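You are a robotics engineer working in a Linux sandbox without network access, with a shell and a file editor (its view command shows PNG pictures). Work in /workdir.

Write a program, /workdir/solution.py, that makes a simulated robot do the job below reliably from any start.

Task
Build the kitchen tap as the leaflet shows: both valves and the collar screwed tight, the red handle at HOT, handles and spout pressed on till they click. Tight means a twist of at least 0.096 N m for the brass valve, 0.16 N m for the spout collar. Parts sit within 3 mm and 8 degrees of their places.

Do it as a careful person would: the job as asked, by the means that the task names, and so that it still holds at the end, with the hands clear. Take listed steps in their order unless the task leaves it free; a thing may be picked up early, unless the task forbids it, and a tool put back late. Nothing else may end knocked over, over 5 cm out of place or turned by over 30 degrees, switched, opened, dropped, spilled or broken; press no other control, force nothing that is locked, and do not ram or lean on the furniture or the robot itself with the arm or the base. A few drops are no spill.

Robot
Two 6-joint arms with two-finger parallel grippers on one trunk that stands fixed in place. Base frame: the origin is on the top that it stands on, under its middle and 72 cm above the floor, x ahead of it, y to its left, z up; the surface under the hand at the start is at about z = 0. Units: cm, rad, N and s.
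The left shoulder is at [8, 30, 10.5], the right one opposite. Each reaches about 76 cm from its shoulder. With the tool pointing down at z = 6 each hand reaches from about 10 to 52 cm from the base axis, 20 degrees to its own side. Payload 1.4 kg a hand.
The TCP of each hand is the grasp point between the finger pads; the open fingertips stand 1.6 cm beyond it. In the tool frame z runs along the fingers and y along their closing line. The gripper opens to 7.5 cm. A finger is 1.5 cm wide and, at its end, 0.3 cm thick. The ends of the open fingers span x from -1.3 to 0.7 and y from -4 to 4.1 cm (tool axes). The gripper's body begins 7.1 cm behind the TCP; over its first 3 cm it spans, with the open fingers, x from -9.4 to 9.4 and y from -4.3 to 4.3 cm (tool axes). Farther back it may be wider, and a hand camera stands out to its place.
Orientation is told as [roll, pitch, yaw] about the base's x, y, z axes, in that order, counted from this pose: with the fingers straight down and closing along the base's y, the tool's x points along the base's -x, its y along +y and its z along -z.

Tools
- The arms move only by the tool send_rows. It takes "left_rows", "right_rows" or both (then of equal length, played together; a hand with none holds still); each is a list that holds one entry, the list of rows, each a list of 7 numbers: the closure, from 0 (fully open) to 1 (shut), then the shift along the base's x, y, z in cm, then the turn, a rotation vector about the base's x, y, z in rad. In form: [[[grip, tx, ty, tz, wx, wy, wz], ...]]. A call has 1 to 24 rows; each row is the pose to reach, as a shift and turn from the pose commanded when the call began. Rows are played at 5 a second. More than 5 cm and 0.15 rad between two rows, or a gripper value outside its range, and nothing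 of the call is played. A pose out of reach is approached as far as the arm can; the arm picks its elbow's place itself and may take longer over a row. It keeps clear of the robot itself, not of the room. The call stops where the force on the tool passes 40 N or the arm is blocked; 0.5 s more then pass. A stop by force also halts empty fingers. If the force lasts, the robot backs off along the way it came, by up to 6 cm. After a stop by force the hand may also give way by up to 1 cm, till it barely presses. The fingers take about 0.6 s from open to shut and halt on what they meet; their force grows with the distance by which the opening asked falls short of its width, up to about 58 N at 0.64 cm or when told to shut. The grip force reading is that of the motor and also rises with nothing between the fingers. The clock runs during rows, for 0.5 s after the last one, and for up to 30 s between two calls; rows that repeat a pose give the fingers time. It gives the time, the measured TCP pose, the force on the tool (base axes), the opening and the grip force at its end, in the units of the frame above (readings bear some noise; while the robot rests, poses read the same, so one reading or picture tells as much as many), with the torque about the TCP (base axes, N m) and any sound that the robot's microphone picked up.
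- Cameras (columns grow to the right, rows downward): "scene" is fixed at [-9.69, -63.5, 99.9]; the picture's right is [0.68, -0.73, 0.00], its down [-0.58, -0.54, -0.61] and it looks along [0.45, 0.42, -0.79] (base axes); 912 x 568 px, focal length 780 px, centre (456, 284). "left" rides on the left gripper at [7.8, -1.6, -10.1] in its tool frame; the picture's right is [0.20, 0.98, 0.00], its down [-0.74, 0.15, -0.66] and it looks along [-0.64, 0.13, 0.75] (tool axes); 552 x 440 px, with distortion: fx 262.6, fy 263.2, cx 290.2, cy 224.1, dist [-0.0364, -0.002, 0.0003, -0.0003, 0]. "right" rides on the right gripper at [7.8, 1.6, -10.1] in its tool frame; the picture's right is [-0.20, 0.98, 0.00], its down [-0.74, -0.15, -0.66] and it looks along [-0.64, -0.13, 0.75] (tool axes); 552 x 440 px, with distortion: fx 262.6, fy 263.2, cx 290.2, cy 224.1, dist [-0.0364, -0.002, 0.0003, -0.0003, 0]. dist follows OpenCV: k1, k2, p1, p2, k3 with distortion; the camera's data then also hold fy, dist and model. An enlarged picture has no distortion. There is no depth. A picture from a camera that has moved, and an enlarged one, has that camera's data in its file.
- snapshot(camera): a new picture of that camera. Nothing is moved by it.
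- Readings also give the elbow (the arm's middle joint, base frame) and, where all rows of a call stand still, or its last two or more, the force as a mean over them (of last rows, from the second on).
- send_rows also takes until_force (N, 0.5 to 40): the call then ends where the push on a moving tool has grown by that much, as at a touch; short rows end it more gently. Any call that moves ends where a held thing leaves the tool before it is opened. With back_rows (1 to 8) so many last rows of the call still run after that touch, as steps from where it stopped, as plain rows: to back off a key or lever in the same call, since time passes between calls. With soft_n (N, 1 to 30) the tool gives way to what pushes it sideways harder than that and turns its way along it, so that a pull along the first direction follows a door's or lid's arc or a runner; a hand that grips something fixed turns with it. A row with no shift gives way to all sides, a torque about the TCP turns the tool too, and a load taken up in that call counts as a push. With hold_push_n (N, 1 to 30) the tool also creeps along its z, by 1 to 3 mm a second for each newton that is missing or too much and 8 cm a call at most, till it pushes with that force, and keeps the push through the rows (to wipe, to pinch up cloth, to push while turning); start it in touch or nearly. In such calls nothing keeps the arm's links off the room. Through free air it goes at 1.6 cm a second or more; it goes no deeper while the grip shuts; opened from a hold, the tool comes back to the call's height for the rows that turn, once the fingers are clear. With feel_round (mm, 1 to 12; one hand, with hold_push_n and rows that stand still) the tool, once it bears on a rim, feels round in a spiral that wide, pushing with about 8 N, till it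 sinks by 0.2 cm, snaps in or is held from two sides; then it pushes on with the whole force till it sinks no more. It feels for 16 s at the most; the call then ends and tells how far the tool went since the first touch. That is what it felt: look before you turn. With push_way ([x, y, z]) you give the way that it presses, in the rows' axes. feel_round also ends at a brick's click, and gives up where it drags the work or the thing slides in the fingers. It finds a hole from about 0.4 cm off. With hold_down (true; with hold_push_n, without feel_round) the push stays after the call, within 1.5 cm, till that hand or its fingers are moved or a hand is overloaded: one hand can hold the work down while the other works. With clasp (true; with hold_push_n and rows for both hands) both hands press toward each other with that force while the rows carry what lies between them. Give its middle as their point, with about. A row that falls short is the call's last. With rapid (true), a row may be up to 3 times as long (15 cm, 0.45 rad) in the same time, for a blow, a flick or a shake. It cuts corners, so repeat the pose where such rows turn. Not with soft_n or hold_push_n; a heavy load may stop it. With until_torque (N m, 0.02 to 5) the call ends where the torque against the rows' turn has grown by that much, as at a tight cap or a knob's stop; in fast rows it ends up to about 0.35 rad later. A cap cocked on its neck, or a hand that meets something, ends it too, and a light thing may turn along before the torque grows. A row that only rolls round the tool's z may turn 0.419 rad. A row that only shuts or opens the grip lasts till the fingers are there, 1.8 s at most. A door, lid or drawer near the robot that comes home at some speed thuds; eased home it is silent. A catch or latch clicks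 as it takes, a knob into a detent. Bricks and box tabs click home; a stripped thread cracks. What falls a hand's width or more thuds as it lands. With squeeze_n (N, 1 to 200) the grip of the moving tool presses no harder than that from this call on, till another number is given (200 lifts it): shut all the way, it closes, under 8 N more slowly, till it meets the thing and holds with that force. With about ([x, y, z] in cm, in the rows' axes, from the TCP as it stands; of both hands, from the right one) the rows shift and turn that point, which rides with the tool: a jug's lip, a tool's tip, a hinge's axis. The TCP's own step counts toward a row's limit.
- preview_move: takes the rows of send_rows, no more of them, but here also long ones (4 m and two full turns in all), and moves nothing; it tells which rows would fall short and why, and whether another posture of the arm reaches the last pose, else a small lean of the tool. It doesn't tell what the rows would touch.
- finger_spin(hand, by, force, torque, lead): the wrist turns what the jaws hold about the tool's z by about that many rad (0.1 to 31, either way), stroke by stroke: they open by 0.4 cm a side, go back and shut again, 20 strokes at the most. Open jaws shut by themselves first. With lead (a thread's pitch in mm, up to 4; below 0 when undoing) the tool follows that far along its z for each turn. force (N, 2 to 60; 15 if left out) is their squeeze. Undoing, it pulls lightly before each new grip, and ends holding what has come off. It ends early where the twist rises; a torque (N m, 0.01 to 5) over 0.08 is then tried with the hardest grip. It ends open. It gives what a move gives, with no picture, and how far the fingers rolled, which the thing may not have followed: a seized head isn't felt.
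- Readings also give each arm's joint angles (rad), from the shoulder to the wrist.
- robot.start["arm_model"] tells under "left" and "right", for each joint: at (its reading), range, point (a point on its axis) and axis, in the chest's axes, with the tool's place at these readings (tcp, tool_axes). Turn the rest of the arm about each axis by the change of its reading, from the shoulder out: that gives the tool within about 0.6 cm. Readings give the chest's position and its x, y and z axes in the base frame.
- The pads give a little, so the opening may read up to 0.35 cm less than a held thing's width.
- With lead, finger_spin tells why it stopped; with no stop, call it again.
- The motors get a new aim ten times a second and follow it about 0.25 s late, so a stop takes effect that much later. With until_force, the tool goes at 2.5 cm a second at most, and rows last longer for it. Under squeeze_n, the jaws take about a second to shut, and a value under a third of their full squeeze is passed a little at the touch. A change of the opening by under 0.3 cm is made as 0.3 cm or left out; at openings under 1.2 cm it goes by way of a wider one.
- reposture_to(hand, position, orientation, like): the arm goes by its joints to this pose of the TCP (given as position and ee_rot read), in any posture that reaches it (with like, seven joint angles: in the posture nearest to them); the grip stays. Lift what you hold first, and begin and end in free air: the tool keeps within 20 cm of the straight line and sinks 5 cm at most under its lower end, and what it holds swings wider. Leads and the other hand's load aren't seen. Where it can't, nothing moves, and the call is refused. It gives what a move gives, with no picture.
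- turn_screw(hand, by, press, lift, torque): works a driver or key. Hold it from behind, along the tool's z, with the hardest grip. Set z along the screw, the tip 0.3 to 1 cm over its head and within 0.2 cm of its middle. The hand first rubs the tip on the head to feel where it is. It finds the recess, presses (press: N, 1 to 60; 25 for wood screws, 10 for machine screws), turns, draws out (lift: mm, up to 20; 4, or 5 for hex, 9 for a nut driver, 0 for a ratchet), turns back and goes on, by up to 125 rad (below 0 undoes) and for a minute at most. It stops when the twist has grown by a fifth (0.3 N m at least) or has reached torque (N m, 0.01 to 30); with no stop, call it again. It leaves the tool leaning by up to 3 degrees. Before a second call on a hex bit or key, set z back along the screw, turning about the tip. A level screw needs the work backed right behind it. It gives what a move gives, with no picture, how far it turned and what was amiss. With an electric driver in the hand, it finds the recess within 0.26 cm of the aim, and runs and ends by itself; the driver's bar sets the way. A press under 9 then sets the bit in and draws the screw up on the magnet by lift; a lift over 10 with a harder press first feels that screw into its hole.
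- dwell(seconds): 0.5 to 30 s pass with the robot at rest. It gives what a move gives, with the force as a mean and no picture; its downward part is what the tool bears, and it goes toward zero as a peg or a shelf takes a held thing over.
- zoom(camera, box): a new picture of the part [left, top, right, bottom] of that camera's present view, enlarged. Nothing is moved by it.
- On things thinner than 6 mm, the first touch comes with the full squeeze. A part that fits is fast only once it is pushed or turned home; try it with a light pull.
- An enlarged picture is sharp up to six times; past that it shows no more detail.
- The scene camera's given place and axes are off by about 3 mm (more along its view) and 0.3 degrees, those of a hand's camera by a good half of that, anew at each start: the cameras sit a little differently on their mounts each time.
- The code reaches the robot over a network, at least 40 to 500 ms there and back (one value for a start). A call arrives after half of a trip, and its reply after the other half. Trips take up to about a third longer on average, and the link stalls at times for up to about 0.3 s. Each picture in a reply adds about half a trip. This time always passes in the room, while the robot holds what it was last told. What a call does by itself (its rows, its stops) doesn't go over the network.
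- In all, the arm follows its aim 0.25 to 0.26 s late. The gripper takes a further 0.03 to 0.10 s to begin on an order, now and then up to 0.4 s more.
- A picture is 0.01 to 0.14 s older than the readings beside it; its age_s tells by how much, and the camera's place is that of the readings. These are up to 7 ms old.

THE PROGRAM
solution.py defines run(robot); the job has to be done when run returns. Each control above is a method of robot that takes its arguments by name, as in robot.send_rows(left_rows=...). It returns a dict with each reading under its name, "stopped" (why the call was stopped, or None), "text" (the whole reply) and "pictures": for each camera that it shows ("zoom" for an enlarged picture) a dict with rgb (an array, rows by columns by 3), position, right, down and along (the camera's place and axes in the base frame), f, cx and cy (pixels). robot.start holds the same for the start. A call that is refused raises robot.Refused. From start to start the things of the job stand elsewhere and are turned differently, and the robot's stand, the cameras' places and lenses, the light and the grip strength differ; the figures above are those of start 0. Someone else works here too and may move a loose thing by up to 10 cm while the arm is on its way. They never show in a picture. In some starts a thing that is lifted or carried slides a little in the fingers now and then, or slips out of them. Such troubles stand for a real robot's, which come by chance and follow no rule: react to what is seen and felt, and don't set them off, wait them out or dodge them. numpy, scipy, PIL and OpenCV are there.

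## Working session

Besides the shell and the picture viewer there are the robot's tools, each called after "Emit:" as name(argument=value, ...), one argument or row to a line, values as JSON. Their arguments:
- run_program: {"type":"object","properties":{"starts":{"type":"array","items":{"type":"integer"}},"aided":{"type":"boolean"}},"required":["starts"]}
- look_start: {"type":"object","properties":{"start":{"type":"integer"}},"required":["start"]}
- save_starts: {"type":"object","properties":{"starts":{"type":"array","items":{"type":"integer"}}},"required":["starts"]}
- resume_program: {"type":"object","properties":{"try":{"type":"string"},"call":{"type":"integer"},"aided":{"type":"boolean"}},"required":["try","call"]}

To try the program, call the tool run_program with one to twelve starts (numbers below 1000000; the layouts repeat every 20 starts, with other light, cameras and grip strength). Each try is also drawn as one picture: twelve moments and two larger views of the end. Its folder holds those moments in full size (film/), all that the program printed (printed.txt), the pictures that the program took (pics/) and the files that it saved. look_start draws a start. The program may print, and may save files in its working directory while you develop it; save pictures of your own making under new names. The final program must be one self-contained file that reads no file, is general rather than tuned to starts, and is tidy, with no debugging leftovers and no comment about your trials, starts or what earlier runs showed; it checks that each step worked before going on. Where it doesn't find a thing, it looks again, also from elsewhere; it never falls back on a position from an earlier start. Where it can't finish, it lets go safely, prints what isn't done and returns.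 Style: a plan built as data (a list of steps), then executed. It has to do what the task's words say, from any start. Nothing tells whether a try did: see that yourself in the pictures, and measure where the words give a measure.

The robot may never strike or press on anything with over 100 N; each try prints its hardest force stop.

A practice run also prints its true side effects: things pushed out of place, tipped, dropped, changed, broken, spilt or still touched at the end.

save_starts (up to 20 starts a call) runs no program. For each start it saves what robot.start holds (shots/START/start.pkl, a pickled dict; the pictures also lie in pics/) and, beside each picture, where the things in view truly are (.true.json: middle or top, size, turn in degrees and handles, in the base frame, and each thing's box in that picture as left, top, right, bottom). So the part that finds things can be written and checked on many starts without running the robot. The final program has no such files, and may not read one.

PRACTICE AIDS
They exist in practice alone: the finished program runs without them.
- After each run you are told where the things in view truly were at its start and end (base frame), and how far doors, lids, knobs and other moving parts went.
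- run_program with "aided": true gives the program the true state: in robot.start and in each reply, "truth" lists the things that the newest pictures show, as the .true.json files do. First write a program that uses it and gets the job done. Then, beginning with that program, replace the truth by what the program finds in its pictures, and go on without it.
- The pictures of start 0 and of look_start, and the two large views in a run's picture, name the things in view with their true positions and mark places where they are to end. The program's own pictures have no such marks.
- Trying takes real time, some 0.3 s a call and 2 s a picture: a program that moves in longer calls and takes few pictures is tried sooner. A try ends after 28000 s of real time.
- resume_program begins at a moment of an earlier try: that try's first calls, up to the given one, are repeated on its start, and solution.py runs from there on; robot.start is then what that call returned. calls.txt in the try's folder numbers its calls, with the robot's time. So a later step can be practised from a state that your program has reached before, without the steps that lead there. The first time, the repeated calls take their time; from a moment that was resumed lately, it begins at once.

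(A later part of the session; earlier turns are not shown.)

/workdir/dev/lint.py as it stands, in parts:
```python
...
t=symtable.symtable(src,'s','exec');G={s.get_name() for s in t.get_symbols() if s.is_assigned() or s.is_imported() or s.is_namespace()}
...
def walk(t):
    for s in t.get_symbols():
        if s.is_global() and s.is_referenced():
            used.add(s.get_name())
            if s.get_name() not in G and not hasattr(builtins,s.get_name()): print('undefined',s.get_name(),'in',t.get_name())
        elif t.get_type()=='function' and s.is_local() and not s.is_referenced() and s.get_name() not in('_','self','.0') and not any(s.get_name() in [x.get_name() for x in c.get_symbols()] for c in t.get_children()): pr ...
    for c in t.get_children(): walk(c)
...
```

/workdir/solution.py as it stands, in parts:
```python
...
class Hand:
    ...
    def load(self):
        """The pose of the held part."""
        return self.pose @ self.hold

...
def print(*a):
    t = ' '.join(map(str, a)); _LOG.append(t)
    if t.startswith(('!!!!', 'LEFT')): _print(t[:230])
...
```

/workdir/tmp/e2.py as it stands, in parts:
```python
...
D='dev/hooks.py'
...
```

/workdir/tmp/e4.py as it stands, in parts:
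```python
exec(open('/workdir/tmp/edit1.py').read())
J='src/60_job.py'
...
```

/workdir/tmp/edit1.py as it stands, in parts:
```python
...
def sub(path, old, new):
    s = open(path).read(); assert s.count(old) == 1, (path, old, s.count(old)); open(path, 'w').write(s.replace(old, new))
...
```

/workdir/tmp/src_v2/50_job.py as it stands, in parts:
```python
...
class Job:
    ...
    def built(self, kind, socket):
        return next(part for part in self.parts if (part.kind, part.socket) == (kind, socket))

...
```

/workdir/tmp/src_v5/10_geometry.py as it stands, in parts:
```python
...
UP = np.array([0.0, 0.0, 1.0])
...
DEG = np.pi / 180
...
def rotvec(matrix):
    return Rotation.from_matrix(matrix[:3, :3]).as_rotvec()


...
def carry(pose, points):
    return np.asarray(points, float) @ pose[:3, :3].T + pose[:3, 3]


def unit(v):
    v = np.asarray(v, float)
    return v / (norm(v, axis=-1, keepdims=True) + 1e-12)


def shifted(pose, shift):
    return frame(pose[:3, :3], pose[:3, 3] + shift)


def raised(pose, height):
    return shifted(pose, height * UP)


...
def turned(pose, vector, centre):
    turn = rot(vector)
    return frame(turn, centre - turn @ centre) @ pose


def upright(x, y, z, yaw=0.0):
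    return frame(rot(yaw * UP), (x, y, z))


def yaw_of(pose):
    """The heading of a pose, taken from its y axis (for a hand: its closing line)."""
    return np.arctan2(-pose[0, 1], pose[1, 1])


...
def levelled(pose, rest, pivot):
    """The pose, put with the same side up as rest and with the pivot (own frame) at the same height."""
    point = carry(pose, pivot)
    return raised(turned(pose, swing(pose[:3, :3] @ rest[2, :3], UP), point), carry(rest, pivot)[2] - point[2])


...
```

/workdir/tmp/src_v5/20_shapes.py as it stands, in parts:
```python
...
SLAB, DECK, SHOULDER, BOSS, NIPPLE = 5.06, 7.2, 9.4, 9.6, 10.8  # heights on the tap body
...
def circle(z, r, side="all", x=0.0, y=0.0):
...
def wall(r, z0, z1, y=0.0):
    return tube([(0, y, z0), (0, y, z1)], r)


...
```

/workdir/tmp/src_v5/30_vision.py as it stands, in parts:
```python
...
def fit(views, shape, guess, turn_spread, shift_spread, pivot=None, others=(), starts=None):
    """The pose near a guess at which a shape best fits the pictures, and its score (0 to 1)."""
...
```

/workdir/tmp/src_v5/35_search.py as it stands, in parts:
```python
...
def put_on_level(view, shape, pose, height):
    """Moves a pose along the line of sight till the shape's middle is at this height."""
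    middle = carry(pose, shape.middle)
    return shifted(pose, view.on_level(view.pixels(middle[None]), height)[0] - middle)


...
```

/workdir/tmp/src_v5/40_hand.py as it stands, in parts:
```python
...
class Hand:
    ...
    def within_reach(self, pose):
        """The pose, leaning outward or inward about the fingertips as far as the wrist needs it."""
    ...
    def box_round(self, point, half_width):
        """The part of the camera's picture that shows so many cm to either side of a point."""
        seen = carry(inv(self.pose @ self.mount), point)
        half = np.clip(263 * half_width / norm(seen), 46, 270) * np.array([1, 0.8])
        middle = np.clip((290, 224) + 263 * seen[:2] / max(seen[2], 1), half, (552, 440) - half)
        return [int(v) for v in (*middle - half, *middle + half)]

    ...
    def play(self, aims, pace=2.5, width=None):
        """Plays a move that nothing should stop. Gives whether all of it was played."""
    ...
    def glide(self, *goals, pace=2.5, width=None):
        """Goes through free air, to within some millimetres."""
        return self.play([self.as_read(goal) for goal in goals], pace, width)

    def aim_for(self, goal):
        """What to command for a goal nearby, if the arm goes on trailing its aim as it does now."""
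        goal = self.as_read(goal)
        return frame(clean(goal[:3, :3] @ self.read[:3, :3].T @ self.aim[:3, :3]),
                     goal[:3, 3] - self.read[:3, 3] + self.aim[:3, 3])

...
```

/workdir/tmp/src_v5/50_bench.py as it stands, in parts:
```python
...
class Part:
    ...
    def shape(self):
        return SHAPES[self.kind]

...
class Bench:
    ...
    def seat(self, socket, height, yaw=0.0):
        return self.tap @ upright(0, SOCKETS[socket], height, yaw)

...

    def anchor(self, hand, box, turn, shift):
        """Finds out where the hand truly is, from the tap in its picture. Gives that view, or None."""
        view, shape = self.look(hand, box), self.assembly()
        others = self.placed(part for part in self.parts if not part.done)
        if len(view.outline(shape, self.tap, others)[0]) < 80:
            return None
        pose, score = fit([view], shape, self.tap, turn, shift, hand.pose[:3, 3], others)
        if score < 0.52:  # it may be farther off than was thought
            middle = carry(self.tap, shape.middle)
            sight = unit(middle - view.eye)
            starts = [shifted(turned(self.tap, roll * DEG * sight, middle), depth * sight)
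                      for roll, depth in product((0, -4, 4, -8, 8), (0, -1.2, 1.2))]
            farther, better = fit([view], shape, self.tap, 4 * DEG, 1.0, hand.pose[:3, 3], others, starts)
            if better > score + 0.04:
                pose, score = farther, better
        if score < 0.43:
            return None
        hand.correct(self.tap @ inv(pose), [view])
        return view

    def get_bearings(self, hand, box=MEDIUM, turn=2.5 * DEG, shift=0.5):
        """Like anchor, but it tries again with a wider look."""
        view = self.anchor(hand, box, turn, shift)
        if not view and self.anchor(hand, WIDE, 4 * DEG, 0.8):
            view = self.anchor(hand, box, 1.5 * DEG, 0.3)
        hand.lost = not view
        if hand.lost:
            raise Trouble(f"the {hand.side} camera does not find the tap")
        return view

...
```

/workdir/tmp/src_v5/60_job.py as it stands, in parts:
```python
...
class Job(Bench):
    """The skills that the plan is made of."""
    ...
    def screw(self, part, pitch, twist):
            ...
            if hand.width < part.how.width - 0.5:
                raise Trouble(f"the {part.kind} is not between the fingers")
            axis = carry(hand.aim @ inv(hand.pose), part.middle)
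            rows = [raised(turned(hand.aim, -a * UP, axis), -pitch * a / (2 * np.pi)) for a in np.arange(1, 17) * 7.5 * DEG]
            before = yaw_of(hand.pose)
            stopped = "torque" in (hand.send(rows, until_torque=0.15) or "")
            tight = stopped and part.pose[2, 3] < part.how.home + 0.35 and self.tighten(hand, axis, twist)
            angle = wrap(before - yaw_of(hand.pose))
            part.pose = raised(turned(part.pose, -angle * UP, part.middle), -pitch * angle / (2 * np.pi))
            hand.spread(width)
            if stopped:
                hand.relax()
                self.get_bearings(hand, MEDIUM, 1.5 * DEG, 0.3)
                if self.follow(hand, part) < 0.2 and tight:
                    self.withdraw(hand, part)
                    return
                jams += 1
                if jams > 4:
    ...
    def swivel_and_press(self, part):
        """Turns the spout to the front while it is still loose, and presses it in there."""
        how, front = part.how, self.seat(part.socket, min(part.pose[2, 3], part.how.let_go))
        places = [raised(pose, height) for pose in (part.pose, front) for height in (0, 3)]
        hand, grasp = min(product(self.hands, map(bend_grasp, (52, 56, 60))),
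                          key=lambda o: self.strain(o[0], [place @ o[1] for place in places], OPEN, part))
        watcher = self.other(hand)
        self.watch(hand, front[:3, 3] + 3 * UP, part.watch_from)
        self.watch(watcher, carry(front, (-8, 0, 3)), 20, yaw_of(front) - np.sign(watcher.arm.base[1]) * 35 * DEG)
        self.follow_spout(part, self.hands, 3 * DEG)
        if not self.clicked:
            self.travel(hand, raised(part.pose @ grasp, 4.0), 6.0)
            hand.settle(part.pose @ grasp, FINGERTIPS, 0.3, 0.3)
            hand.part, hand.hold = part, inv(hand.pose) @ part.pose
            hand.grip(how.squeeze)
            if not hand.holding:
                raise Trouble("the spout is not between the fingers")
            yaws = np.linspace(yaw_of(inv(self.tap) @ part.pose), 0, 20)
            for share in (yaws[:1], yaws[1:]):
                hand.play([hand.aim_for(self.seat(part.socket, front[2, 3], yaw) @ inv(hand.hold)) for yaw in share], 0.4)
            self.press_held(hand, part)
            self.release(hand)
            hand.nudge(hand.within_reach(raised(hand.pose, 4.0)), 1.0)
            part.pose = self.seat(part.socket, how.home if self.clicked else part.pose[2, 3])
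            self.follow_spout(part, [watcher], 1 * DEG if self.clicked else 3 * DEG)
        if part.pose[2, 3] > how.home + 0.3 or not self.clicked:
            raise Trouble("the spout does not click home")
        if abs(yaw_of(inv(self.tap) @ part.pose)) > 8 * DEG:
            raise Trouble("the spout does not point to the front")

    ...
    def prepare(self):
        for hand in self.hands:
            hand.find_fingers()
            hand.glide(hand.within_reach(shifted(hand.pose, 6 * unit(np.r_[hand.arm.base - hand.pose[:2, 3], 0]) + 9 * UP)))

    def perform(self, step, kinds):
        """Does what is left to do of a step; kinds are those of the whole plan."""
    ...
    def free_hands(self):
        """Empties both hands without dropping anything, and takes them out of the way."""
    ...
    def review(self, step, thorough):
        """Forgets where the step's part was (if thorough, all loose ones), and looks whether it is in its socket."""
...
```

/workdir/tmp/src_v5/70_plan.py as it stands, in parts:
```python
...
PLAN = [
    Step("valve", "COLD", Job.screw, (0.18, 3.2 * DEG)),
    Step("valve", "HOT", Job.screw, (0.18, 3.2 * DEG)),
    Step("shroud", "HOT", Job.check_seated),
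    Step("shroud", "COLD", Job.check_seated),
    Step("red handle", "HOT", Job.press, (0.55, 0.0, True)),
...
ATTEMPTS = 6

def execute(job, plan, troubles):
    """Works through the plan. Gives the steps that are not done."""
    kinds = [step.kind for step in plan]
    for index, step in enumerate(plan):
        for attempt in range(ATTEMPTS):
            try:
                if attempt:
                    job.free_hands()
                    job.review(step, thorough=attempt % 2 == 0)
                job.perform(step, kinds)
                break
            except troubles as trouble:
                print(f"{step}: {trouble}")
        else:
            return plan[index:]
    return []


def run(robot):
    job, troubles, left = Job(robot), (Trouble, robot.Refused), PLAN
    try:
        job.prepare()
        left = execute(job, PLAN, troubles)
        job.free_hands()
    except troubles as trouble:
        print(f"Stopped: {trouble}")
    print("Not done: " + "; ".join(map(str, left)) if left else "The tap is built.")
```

```bash
cd /workdir; cat > tmp/t61.py <<'E'
import pickle,glob,sys,numpy as np
for d in sorted(glob.glob('runs/02[3-8]*')):
    try: D=pickle.load(open(d+'/dbg.pkl','rb'))
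    except Exception: continue
    L=D['log']
    for i,(c,n,kw,r) in enumerate(L):
        if r.get('stopped') and 'left the tool' in r['stopped'] and 'until_torque' not in kw:
            s='left' if 'left_rows' in kw else 'right'
            ws=[(L[j][0],L[j][3].get(s+'_grip_width'),L[j][3].get(s+'_gripper_force'),L[j][2].get('squeeze_n')) for j in range(i-3,i+3) if L[j][1]!='zoom']
            print(d[5:],ws)
E
python3 tmp/t61.py; grep -n "def grip" -A4 runs/024_start23/solution.py
```

```text
024_start23 [(89, 3.89, 0.0, 200), (90, 1.63, 20.6, 25), (92, 0.0, 41.6, 25), (93, 0.0, 41.0, 200), (94, 0.0, 42.5, 25)]
024_start24 [(336, 3.37, 0.1, 25), (337, 3.37, 0.0, 25), (338, 3.37, 0.1, 25), (339, 1.9, 0.1, 25), (340, 1.65, 21.9, 25), (341, 3.35, 0.0, 25)]
024_start25 [(570, 3.98, 20.6, 25), (572, 2.03, 0.2, 25), (573, 0.1, 0.0, 25), (574, 0.1, 0.1, 20)]
024_start27 [(823, 3.74, 24.8, 25), (825, 0.19, 0.1, 25), (826, 0.0, 38.6, 25), (827, 0.0, 38.6, 25)]
024_start27 [(973, 5.96, 0.0, 25), (974, 3.65, 24.4, 25), (976, 2.21, 0.0, 25), (977, 0.0, 0.0, 25), (978, 0.0, 0.1, 25)]
024_start28 [(394, 3.89, 16.3, 20), (396, 2.42, 0.0, 20), (397, 0.86, 0.1, 200), (398, 0.0, 15.3, 20)]
024_start30 [(1086, 1.9, 54.2, 200), (1088, 0.0, 40.5, 200), (1089, 0.0, 40.7, 25), (1090, 0.0, 41.6, 200)]
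024_start31 [(249, 2.26, 22.6, 25), (251, 1.66, 21.0, 25), (252, 1.63, 21.3, 25), (253, 1.63, 21.2, 200)]
347:def gripper_points(width):
348-    """Points on the outside of the fingers, the gripper's body and its camera, in the tool's frame."""
349-    points = []
350-    for z in np.linspace(TIP, -5.3, 10):
351-        thickness = np.interp(z, (-5.3, -3.5, -1, TIP), (2.5, 1.5, 0.65, 0.3))
--
828:    def grip(self, squeeze):
829-        self.squeeze = squeeze
830-        self.send([self.aim] * 7, [1.0] * 7)
831-
832-    def spread(self, width):
```

```bash
cd /workdir; for d in runs/024_* runs/025_* runs/026_* runs/027_*; do echo "== ${d:5} $(grep '^LEFT' $d/log.txt | cut -c1-80)"; grep '!!!!' $d/log.txt | sed "s/!!!! trouble Trouble(//; s/\[.*//; s/stopped in row.*the held/HELD/" | cut -c1-70 | tr '\n' ';'; echo; done
```

```text
== 024_start20 LEFT []
'the left arm was stopped: stopped in row 13 (left hand): the arm was ;
== 024_start21 LEFT ['spout at middle']
'the left arm was stopped: stopped in row 15 (left hand): the arm was ;'the right camera does not find the tap') ;
== 024_start22 LEFT ['spout at middle']
'the shroud does not line up with its socket') ;'the shroud is not where it was') ;'the left arm was stopped: stopped in row 3 (left hand): the arm was b;'the left arm was stopped: stopped in row 14 (left hand): the arm was ;'the left arm was stopped: stopped in row 5 (left hand): the arm was b;
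== 024_start23 LEFT []
'the right arm was stopped: HELD thing left the tool; the commanded po;'the left arm was stopped: stopped in row 14 (left hand): the arm was ;'the left arm was stopped: stopped in row 14 (left hand): the arm was ;
== 024_start24 LEFT ['spout at middle']
'the left arm was stopped: stopped in row 13 (left hand): the arm was ;'the right camera does not find the tap') ;'the right arm was stopped: stopped in row 11 (right hand): the force ;
== 024_start25 LEFT ['spout at middle']
'the left arm was stopped: HELD thing left the tool; the commanded pos;'the limiter is not where it was') ;'the left arm was stopped: stopped in row 3 (left hand): the arm was b;'the left arm was stopped: stopped in row 14 (left hand): the arm was ;'the left arm was stopped: stopped in row 2 (left hand): the arm was b;
== 024_start26 LEFT ['spout at middle']
'the left arm was stopped: stopped in row 14 (left hand): the arm was ;'the left arm was stopped: stopped in row 14 (left hand): the arm was ;'the left arm was stopped: stopped in row 14 (left hand): the arm was ;
== 024_start27 LEFT ['spout at middle']
'the right arm was stopped: HELD thing left the tool; the commanded po;'the right arm was stopped: HELD thing left the tool; the commanded po;'no spout is found') ;'no spout is found') ;'the left arm was stopped: stopped in row 14 (left hand): the arm was ;
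== 024_start28 LEFT ['red handle at HOT', 'blue handle at COLD', 'limiter at middle', 'bush at 
'the right arm was stopped: HELD thing left the tool; the commanded po;'the red handle does not enter its socket') ;'the red handle does not line up with its socket') ;'the red handle does not enter its socket') ;
== 024_start29 LEFT ['bush at middle', 'collar at middle', 'spout at middle']
'the blue handle is not where it was') ;'the bush is not seen in its socket') ;'the bush is not seen in its socket') ;'the bush is not seen in its socket') ;
== 024_start30 LEFT ['spout at middle']
'the right arm was stopped: stopped in row 7 (right hand): the arm was;'the right arm was stopped: HELD thing left the tool; the commanded po;'the left arm was stopped: stopped in row 14 (left hand): the arm was ;'the left arm was stopped: stopped in row 14 (left hand): the arm was ;
== 024_start31 LEFT ['valve at HOT', 'shroud at HOT', 'shroud at COLD', 'red handle at HOT', 'b
'the left arm was stopped: HELD thing left the tool; the commanded pos;'no valve is found') ;'no valve is found') ;
== 025_start22 

== 025_start24 

== 026_start22 

== 027_start22 LEFT []
grep: runs/025_start22/log.txt: No such file or directory
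grep: runs/025_start22/log.txt: No such file or directory
grep: runs/025_start24/log.txt: No such file or directory
grep: runs/025_start24/log.txt: No such file or directory
grep: runs/026_start22/log.txt: No such file or directory
grep: runs/026_start22/log.txt: No such file or directory
```

```bash
cd /workdir; cp -r src tmp/src_v5b; cat > tmp/e60.py <<'E'
exec(open('/workdir/tmp/edit1.py').read())
B='/workdir/src/50_bench.py'; P='/workdir/src/70_plan.py'; J='/workdir/src/60_job.py'
sub(B,'''    def anchor(self, hand, box, turn, shift):''','''    def anchor(self, hand, box, turn, shift, least=0.43):''')
sub(B,'''        if score < 0.43:
            return None''','''        if score < least:
            return None''')
sub(B,'''            view = self.anchor(hand, box, 1.5 * DEG, 0.3)
''','''            view = self.anchor(hand, box, 1.5 * DEG, 0.3, least=0.36)
''')
s=open(P).read()
s=s[:s.index('def execute(')]+'''def execute(job, plan, troubles):
    """Works through the plan. Gives the steps that are not done."""
    kinds = [step.kind for step in plan]
    for index, step in enumerate(plan):
        for attempt in range(ATTEMPTS):
            try:
                if attempt:
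                    job.free_hands()
                    job.review(step, thorough=attempt % 2 == 0)
                job.perform(step, kinds)
                print(f"{step}: done")
                break
            except troubles as trouble:
                print(f"{step}: {trouble}")
        else:
            return plan[index:]
    return []


def clear_hands(job, troubles):
    """Lets go of whatever is held and parks the hands. Gives whether that worked."""
    for _ in range(ATTEMPTS):
        try:
            job.free_hands()
            return True
        except troubles as trouble:
            print(f"clearing the hands: {trouble}")
    return False


def run(robot):
    job, left = Job(robot), PLAN
    troubles = (Trouble, robot.Refused, np.linalg.LinAlgError, cv2.error)
    try:
        job.prepare()
        left = execute(job, PLAN, troubles)
    except troubles as trouble:
        print(f"getting ready: {trouble}")
    if not clear_hands(job, troubles):
        left = left + ["clearing the hands"]
    print("Not done: " + "; ".join(map(str, left)) if left else "The tap is built.")
'''
open(P,'w').write(s)
E
python3 tmp/e60.py; cat src/*.py | awk 'length>120{print NR": "length": "$0}'
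```

```text
268: 125:              circle(NIPPLE + 0.02, 1.255, "near"), circle(NIPPLE - 0.075, 1.16, "far"), circle(NIPPLE - 0.065, 1.485, "far"),
270: 132:              circle(SHOULDER + 0.02, 1.845, "near"), circle(SHOULDER - 0.02, 1.905, "far"), wall(1.895, DECK + 0.1, SHOULDER - 0.1)]
276: 121:         label = [(x, s * along, SLAB) for x, along in ((-4.95, 6.525), (-3.455, 6.525), (-3.455, 10.52), (-4.95, 10.52))]
323: 124:     edges = [wall(0.89, 0.2, 2.9), circle(0, 0.77), circle(3.0, 1.2, "near"), circle(3.4, 1.2, "near"), wall(1.0, 3.5, 5.5)]
355: 123:         points += [(x, s * (width / 2 + y), z) for x in np.linspace(back, 0.7, 6) for y in (0, thickness) for s in (1, -1)]
796: 125:             rows = [[float(v) for v in (closure, *(aim[:3, 3] - self.aim[:3, 3]), *rotvec(aim[:3, :3] @ self.aim[:3, :3].T))]
1127: 125:         read, true = (np.array([getattr(hand, name)[:3, 3] for hand in self.hands]) * (1, 1, 0) for name in ("read", "pose"))
1176: 129:                 starts += [put_on_level(view, shape, shifted(rest, place - carry(rest, shape.middle)), height) for rest in rests]
1179: 122:                 pose, score = fit([view], shape, starts[0], np.array([2, 2, 20]) * DEG, 0.5, others=others, starts=starts)
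1227: 123:         views = [self.get_bearings(hand, hand.box_round(carry(part.pose, (-5, 0, 7)), 18), 1 * DEG, 0.3) for hand in hands]
1449: 124:             rows = [raised(turned(hand.aim, -a * UP, axis), -pitch * a / (2 * np.pi)) for a in np.arange(1, 17) * 7.5 * DEG]
1526: 122:                 hand.play([hand.aim_for(self.seat(part.socket, front[2, 3], yaw) @ inv(hand.hold)) for yaw in share], 0.4)
1581: 124:             hand.glide(hand.within_reach(shifted(hand.pose, 6 * unit(np.r_[hand.arm.base - hand.pose[:2, 3], 0]) + 9 * UP)))
1643: 129:                 part.pose, part.socket = levelled(pose, raised(part.pose, pose[2, 3] - part.pose[2, 3]), part.shape.middle), None
```

```bash
cd /workdir; cat > tmp/e61.py <<'E'
exec(open('/workdir/tmp/edit1.py').read())
S='/workdir/src/20_shapes.py'; H='/workdir/src/40_hand.py'; B='/workdir/src/50_bench.py'; J='/workdir/src/60_job.py'
sub(S,'''             circle(NIPPLE + 0.02, 1.255, "near"), circle(NIPPLE - 0.075, 1.16, "far"), circle(NIPPLE - 0.065, 1.485, "far"),
             circle(SHOULDER + 0.015, 1.2, "far"), wall(1.495, SHOULDER + 0.2, NIPPLE - 0.1),
             circle(SHOULDER + 0.02, 1.845, "near"), circle(SHOULDER - 0.02, 1.905, "far"), wall(1.895, DECK + 0.1, SHOULDER - 0.1)]
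''','''             circle(NIPPLE + 0.02, 1.255, "near"), circle(NIPPLE - 0.075, 1.16, "far"),
             circle(NIPPLE - 0.065, 1.485, "far"), circle(SHOULDER + 0.015, 1.2, "far"),
             wall(1.495, SHOULDER + 0.2, NIPPLE - 0.1), circle(SHOULDER + 0.02, 1.845, "near"),
             circle(SHOULDER - 0.02, 1.905, "far"), wall(1.895, DECK + 0.1, SHOULDER - 0.1)]
''')
sub(S,'''        label = [(x, s * along, SLAB) for x, along in ((-4.95, 6.525), (-3.455, 6.525), (-3.455, 10.52), (-4.95, 10.52))]
''','''        corners = (-4.95, 6.525), (-3.455, 6.525), (-3.455, 10.52), (-4.95, 10.52)
        label = [(x, s * along, SLAB) for x, along in corners]
''')
sub(S,'''    edges = [wall(0.89, 0.2, 2.9), circle(0, 0.77), circle(3.0, 1.2, "near"), circle(3.4, 1.2, "near"), wall(1.0, 3.5, 5.5)]
''','''    edges = [wall(0.89, 0.2, 2.9), circle(0, 0.77), circle(3.0, 1.2, "near"), circle(3.4, 1.2, "near"),
             wall(1.0, 3.5, 5.5)]
''')
sub(S,'''        points += [(x, s * (width / 2 + y), z) for x in np.linspace(back, 0.7, 6) for y in (0, thickness) for s in (1, -1)]
''','''        sides = [s * (width / 2 + y) for y in (0, thickness) for s in (1, -1)]
        points += product(np.linspace(back, 0.7, 6), sides, [z])
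''')
sub(H,'''            rows = [[float(v) for v in (closure, *(aim[:3, 3] - self.aim[:3, 3]), *rotvec(aim[:3, :3] @ self.aim[:3, :3].T))]
                    for aim, closure in batch]
''','''            rows = [np.r_[closure, aim[:3, 3] - self.aim[:3, 3], rotvec(aim[:3, :3] @ self.aim[:3, :3].T)].tolist()
                    for aim, closure in batch]
''')
sub(B,'''        read, true = (np.array([getattr(hand, name)[:3, 3] for hand in self.hands]) * (1, 1, 0) for name in ("read", "pose"))
''','''        read = np.array([hand.read[:3, 3] for hand in self.hands]) * (1, 1, 0)
        true = np.array([hand.pose[:3, 3] for hand in self.hands]) * (1, 1, 0)
''')
sub(B,'''                starts += [put_on_level(view, shape, shifted(rest, place - carry(rest, shape.middle)), height) for rest in rests]
''','''                there = [shifted(rest, place - carry(rest, shape.middle)) for rest in rests]
                starts += [put_on_level(view, shape, pose, height) for pose in there]
''')
sub(B,'''                pose, score = fit([view], shape, starts[0], np.array([2, 2, 20]) * DEG, 0.5, others=others, starts=starts)
''','''                turn = np.array([2, 2, 20]) * DEG
                pose, score = fit([view], shape, starts[0], turn, 0.5, others=others, starts=starts)
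''')
sub(B,'''        views = [self.get_bearings(hand, hand.box_round(carry(part.pose, (-5, 0, 7)), 18), 1 * DEG, 0.3) for hand in hands]
''','''        middle = carry(part.pose, (-5, 0, 7))
        views = [self.get_bearings(hand, hand.box_round(middle, 18), 1 * DEG, 0.3) for hand in hands]
''')
sub(J,'''            rows = [raised(turned(hand.aim, -a * UP, axis), -pitch * a / (2 * np.pi)) for a in np.arange(1, 17) * 7.5 * DEG]
''','''            rows = [screwed(hand.aim, a, axis, pitch) for a in np.arange(1, 17) * 7.5 * DEG]
''')
sub(J,'''            part.pose = raised(turned(part.pose, -angle * UP, part.middle), -pitch * angle / (2 * np.pi))
''','''            part.pose = screwed(part.pose, angle, part.middle, pitch)
''')
sub('/workdir/src/10_geometry.py','''def upright(''','''def screwed(pose, angle, centre, pitch):
    """A pose turned clockwise down an upright thread."""
    return raised(turned(pose, -angle * UP, centre), -pitch * angle / (2 * np.pi))


def upright(''')
sub(J,'''            yaws = np.linspace(yaw_of(inv(self.tap) @ part.pose), 0, 20)
            for share in (yaws[:1], yaws[1:]):
                hand.play([hand.aim_for(self.seat(part.socket, front[2, 3], yaw) @ inv(hand.hold)) for yaw in share], 0.4)
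''','''            yaws = np.linspace(yaw_of(inv(self.tap) @ part.pose), 0, 20)
            way = [self.seat(part.socket, front[2, 3], yaw) @ inv(hand.hold) for yaw in yaws]
            for poses in (way[:1], way[1:]):
                hand.play([hand.aim_for(pose) for pose in poses], 0.4)
''')
sub(J,'''            hand.glide(hand.within_reach(shifted(hand.pose, 6 * unit(np.r_[hand.arm.base - hand.pose[:2, 3], 0]) + 9 * UP)))
''','''            homeward = unit(np.r_[hand.arm.base - hand.pose[:2, 3], 0])
            hand.glide(hand.within_reach(shifted(hand.pose, 6 * homeward + 9 * UP)))
''')
sub(J,'''                part.pose, part.socket = levelled(pose, raised(part.pose, pose[2, 3] - part.pose[2, 3]), part.shape.middle), None
''','''                perched = raised(part.pose, pose[2, 3] - part.pose[2, 3])  # on the rim: it has to be put in anew
                part.pose, part.socket = levelled(pose, perched, part.shape.middle), None
''')
E
python3 tmp/e61.py; cat src/*.py | awk 'length>120{print NR": "length": "$0}'; python3 dev/lint.py | grep -v "unused local" | head; cat src/*.py > tmp/final.py; python3 - <<'E'
import re,ast
s=open('/workdir/tmp/final.py').read(); t=ast.parse(s)
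names=[n.name for n in ast.walk(t) if isinstance(n,(ast.FunctionDef,ast.ClassDef))]+[x.id for n in t.body if isinstance(n,ast.Assign) for y in n.targets for x in ast.walk(y) if isinstance(x,ast.Name)]
print([n for n in names if len(re.findall(r'\b'+n+r'\b',s))<2])
# same geometry as before?
import glob,numpy as np
def load(d):
    g={}
    for f in sorted(glob.glob(d+'/*.py')): exec(open(f).read(),g)
    return g
a,b=load('/workdir/src'),load('/workdir/tmp/src_v5b')
print(np.allclose(a['gripper_points'](3.),b['gripper_points'](3.)))
eye=np.array([-15.,7,25])
for k in ('TAP','SPOUT_FOOT'):
    print(np.allclose(*[np.vstack([e(eye,.2)[0] for e in g[k].edges]) for g in (a,b)]))
E
```

```text
unused globals {'run'}
unused methods {'__init__', '__str__'} unused attrs set()
unknown {'STIFFNESS', 'RIM'}
lines 1731 long []
['__str__']
True
True
True
```

```bash
cd /workdir; cat src/*.py > solution.py; python3 -m py_compile solution.py; grep -n "open(\|truth\|pickle\|DBG" solution.py; cp solution.py tmp/final_v1.py
```

```text
(no output)
```

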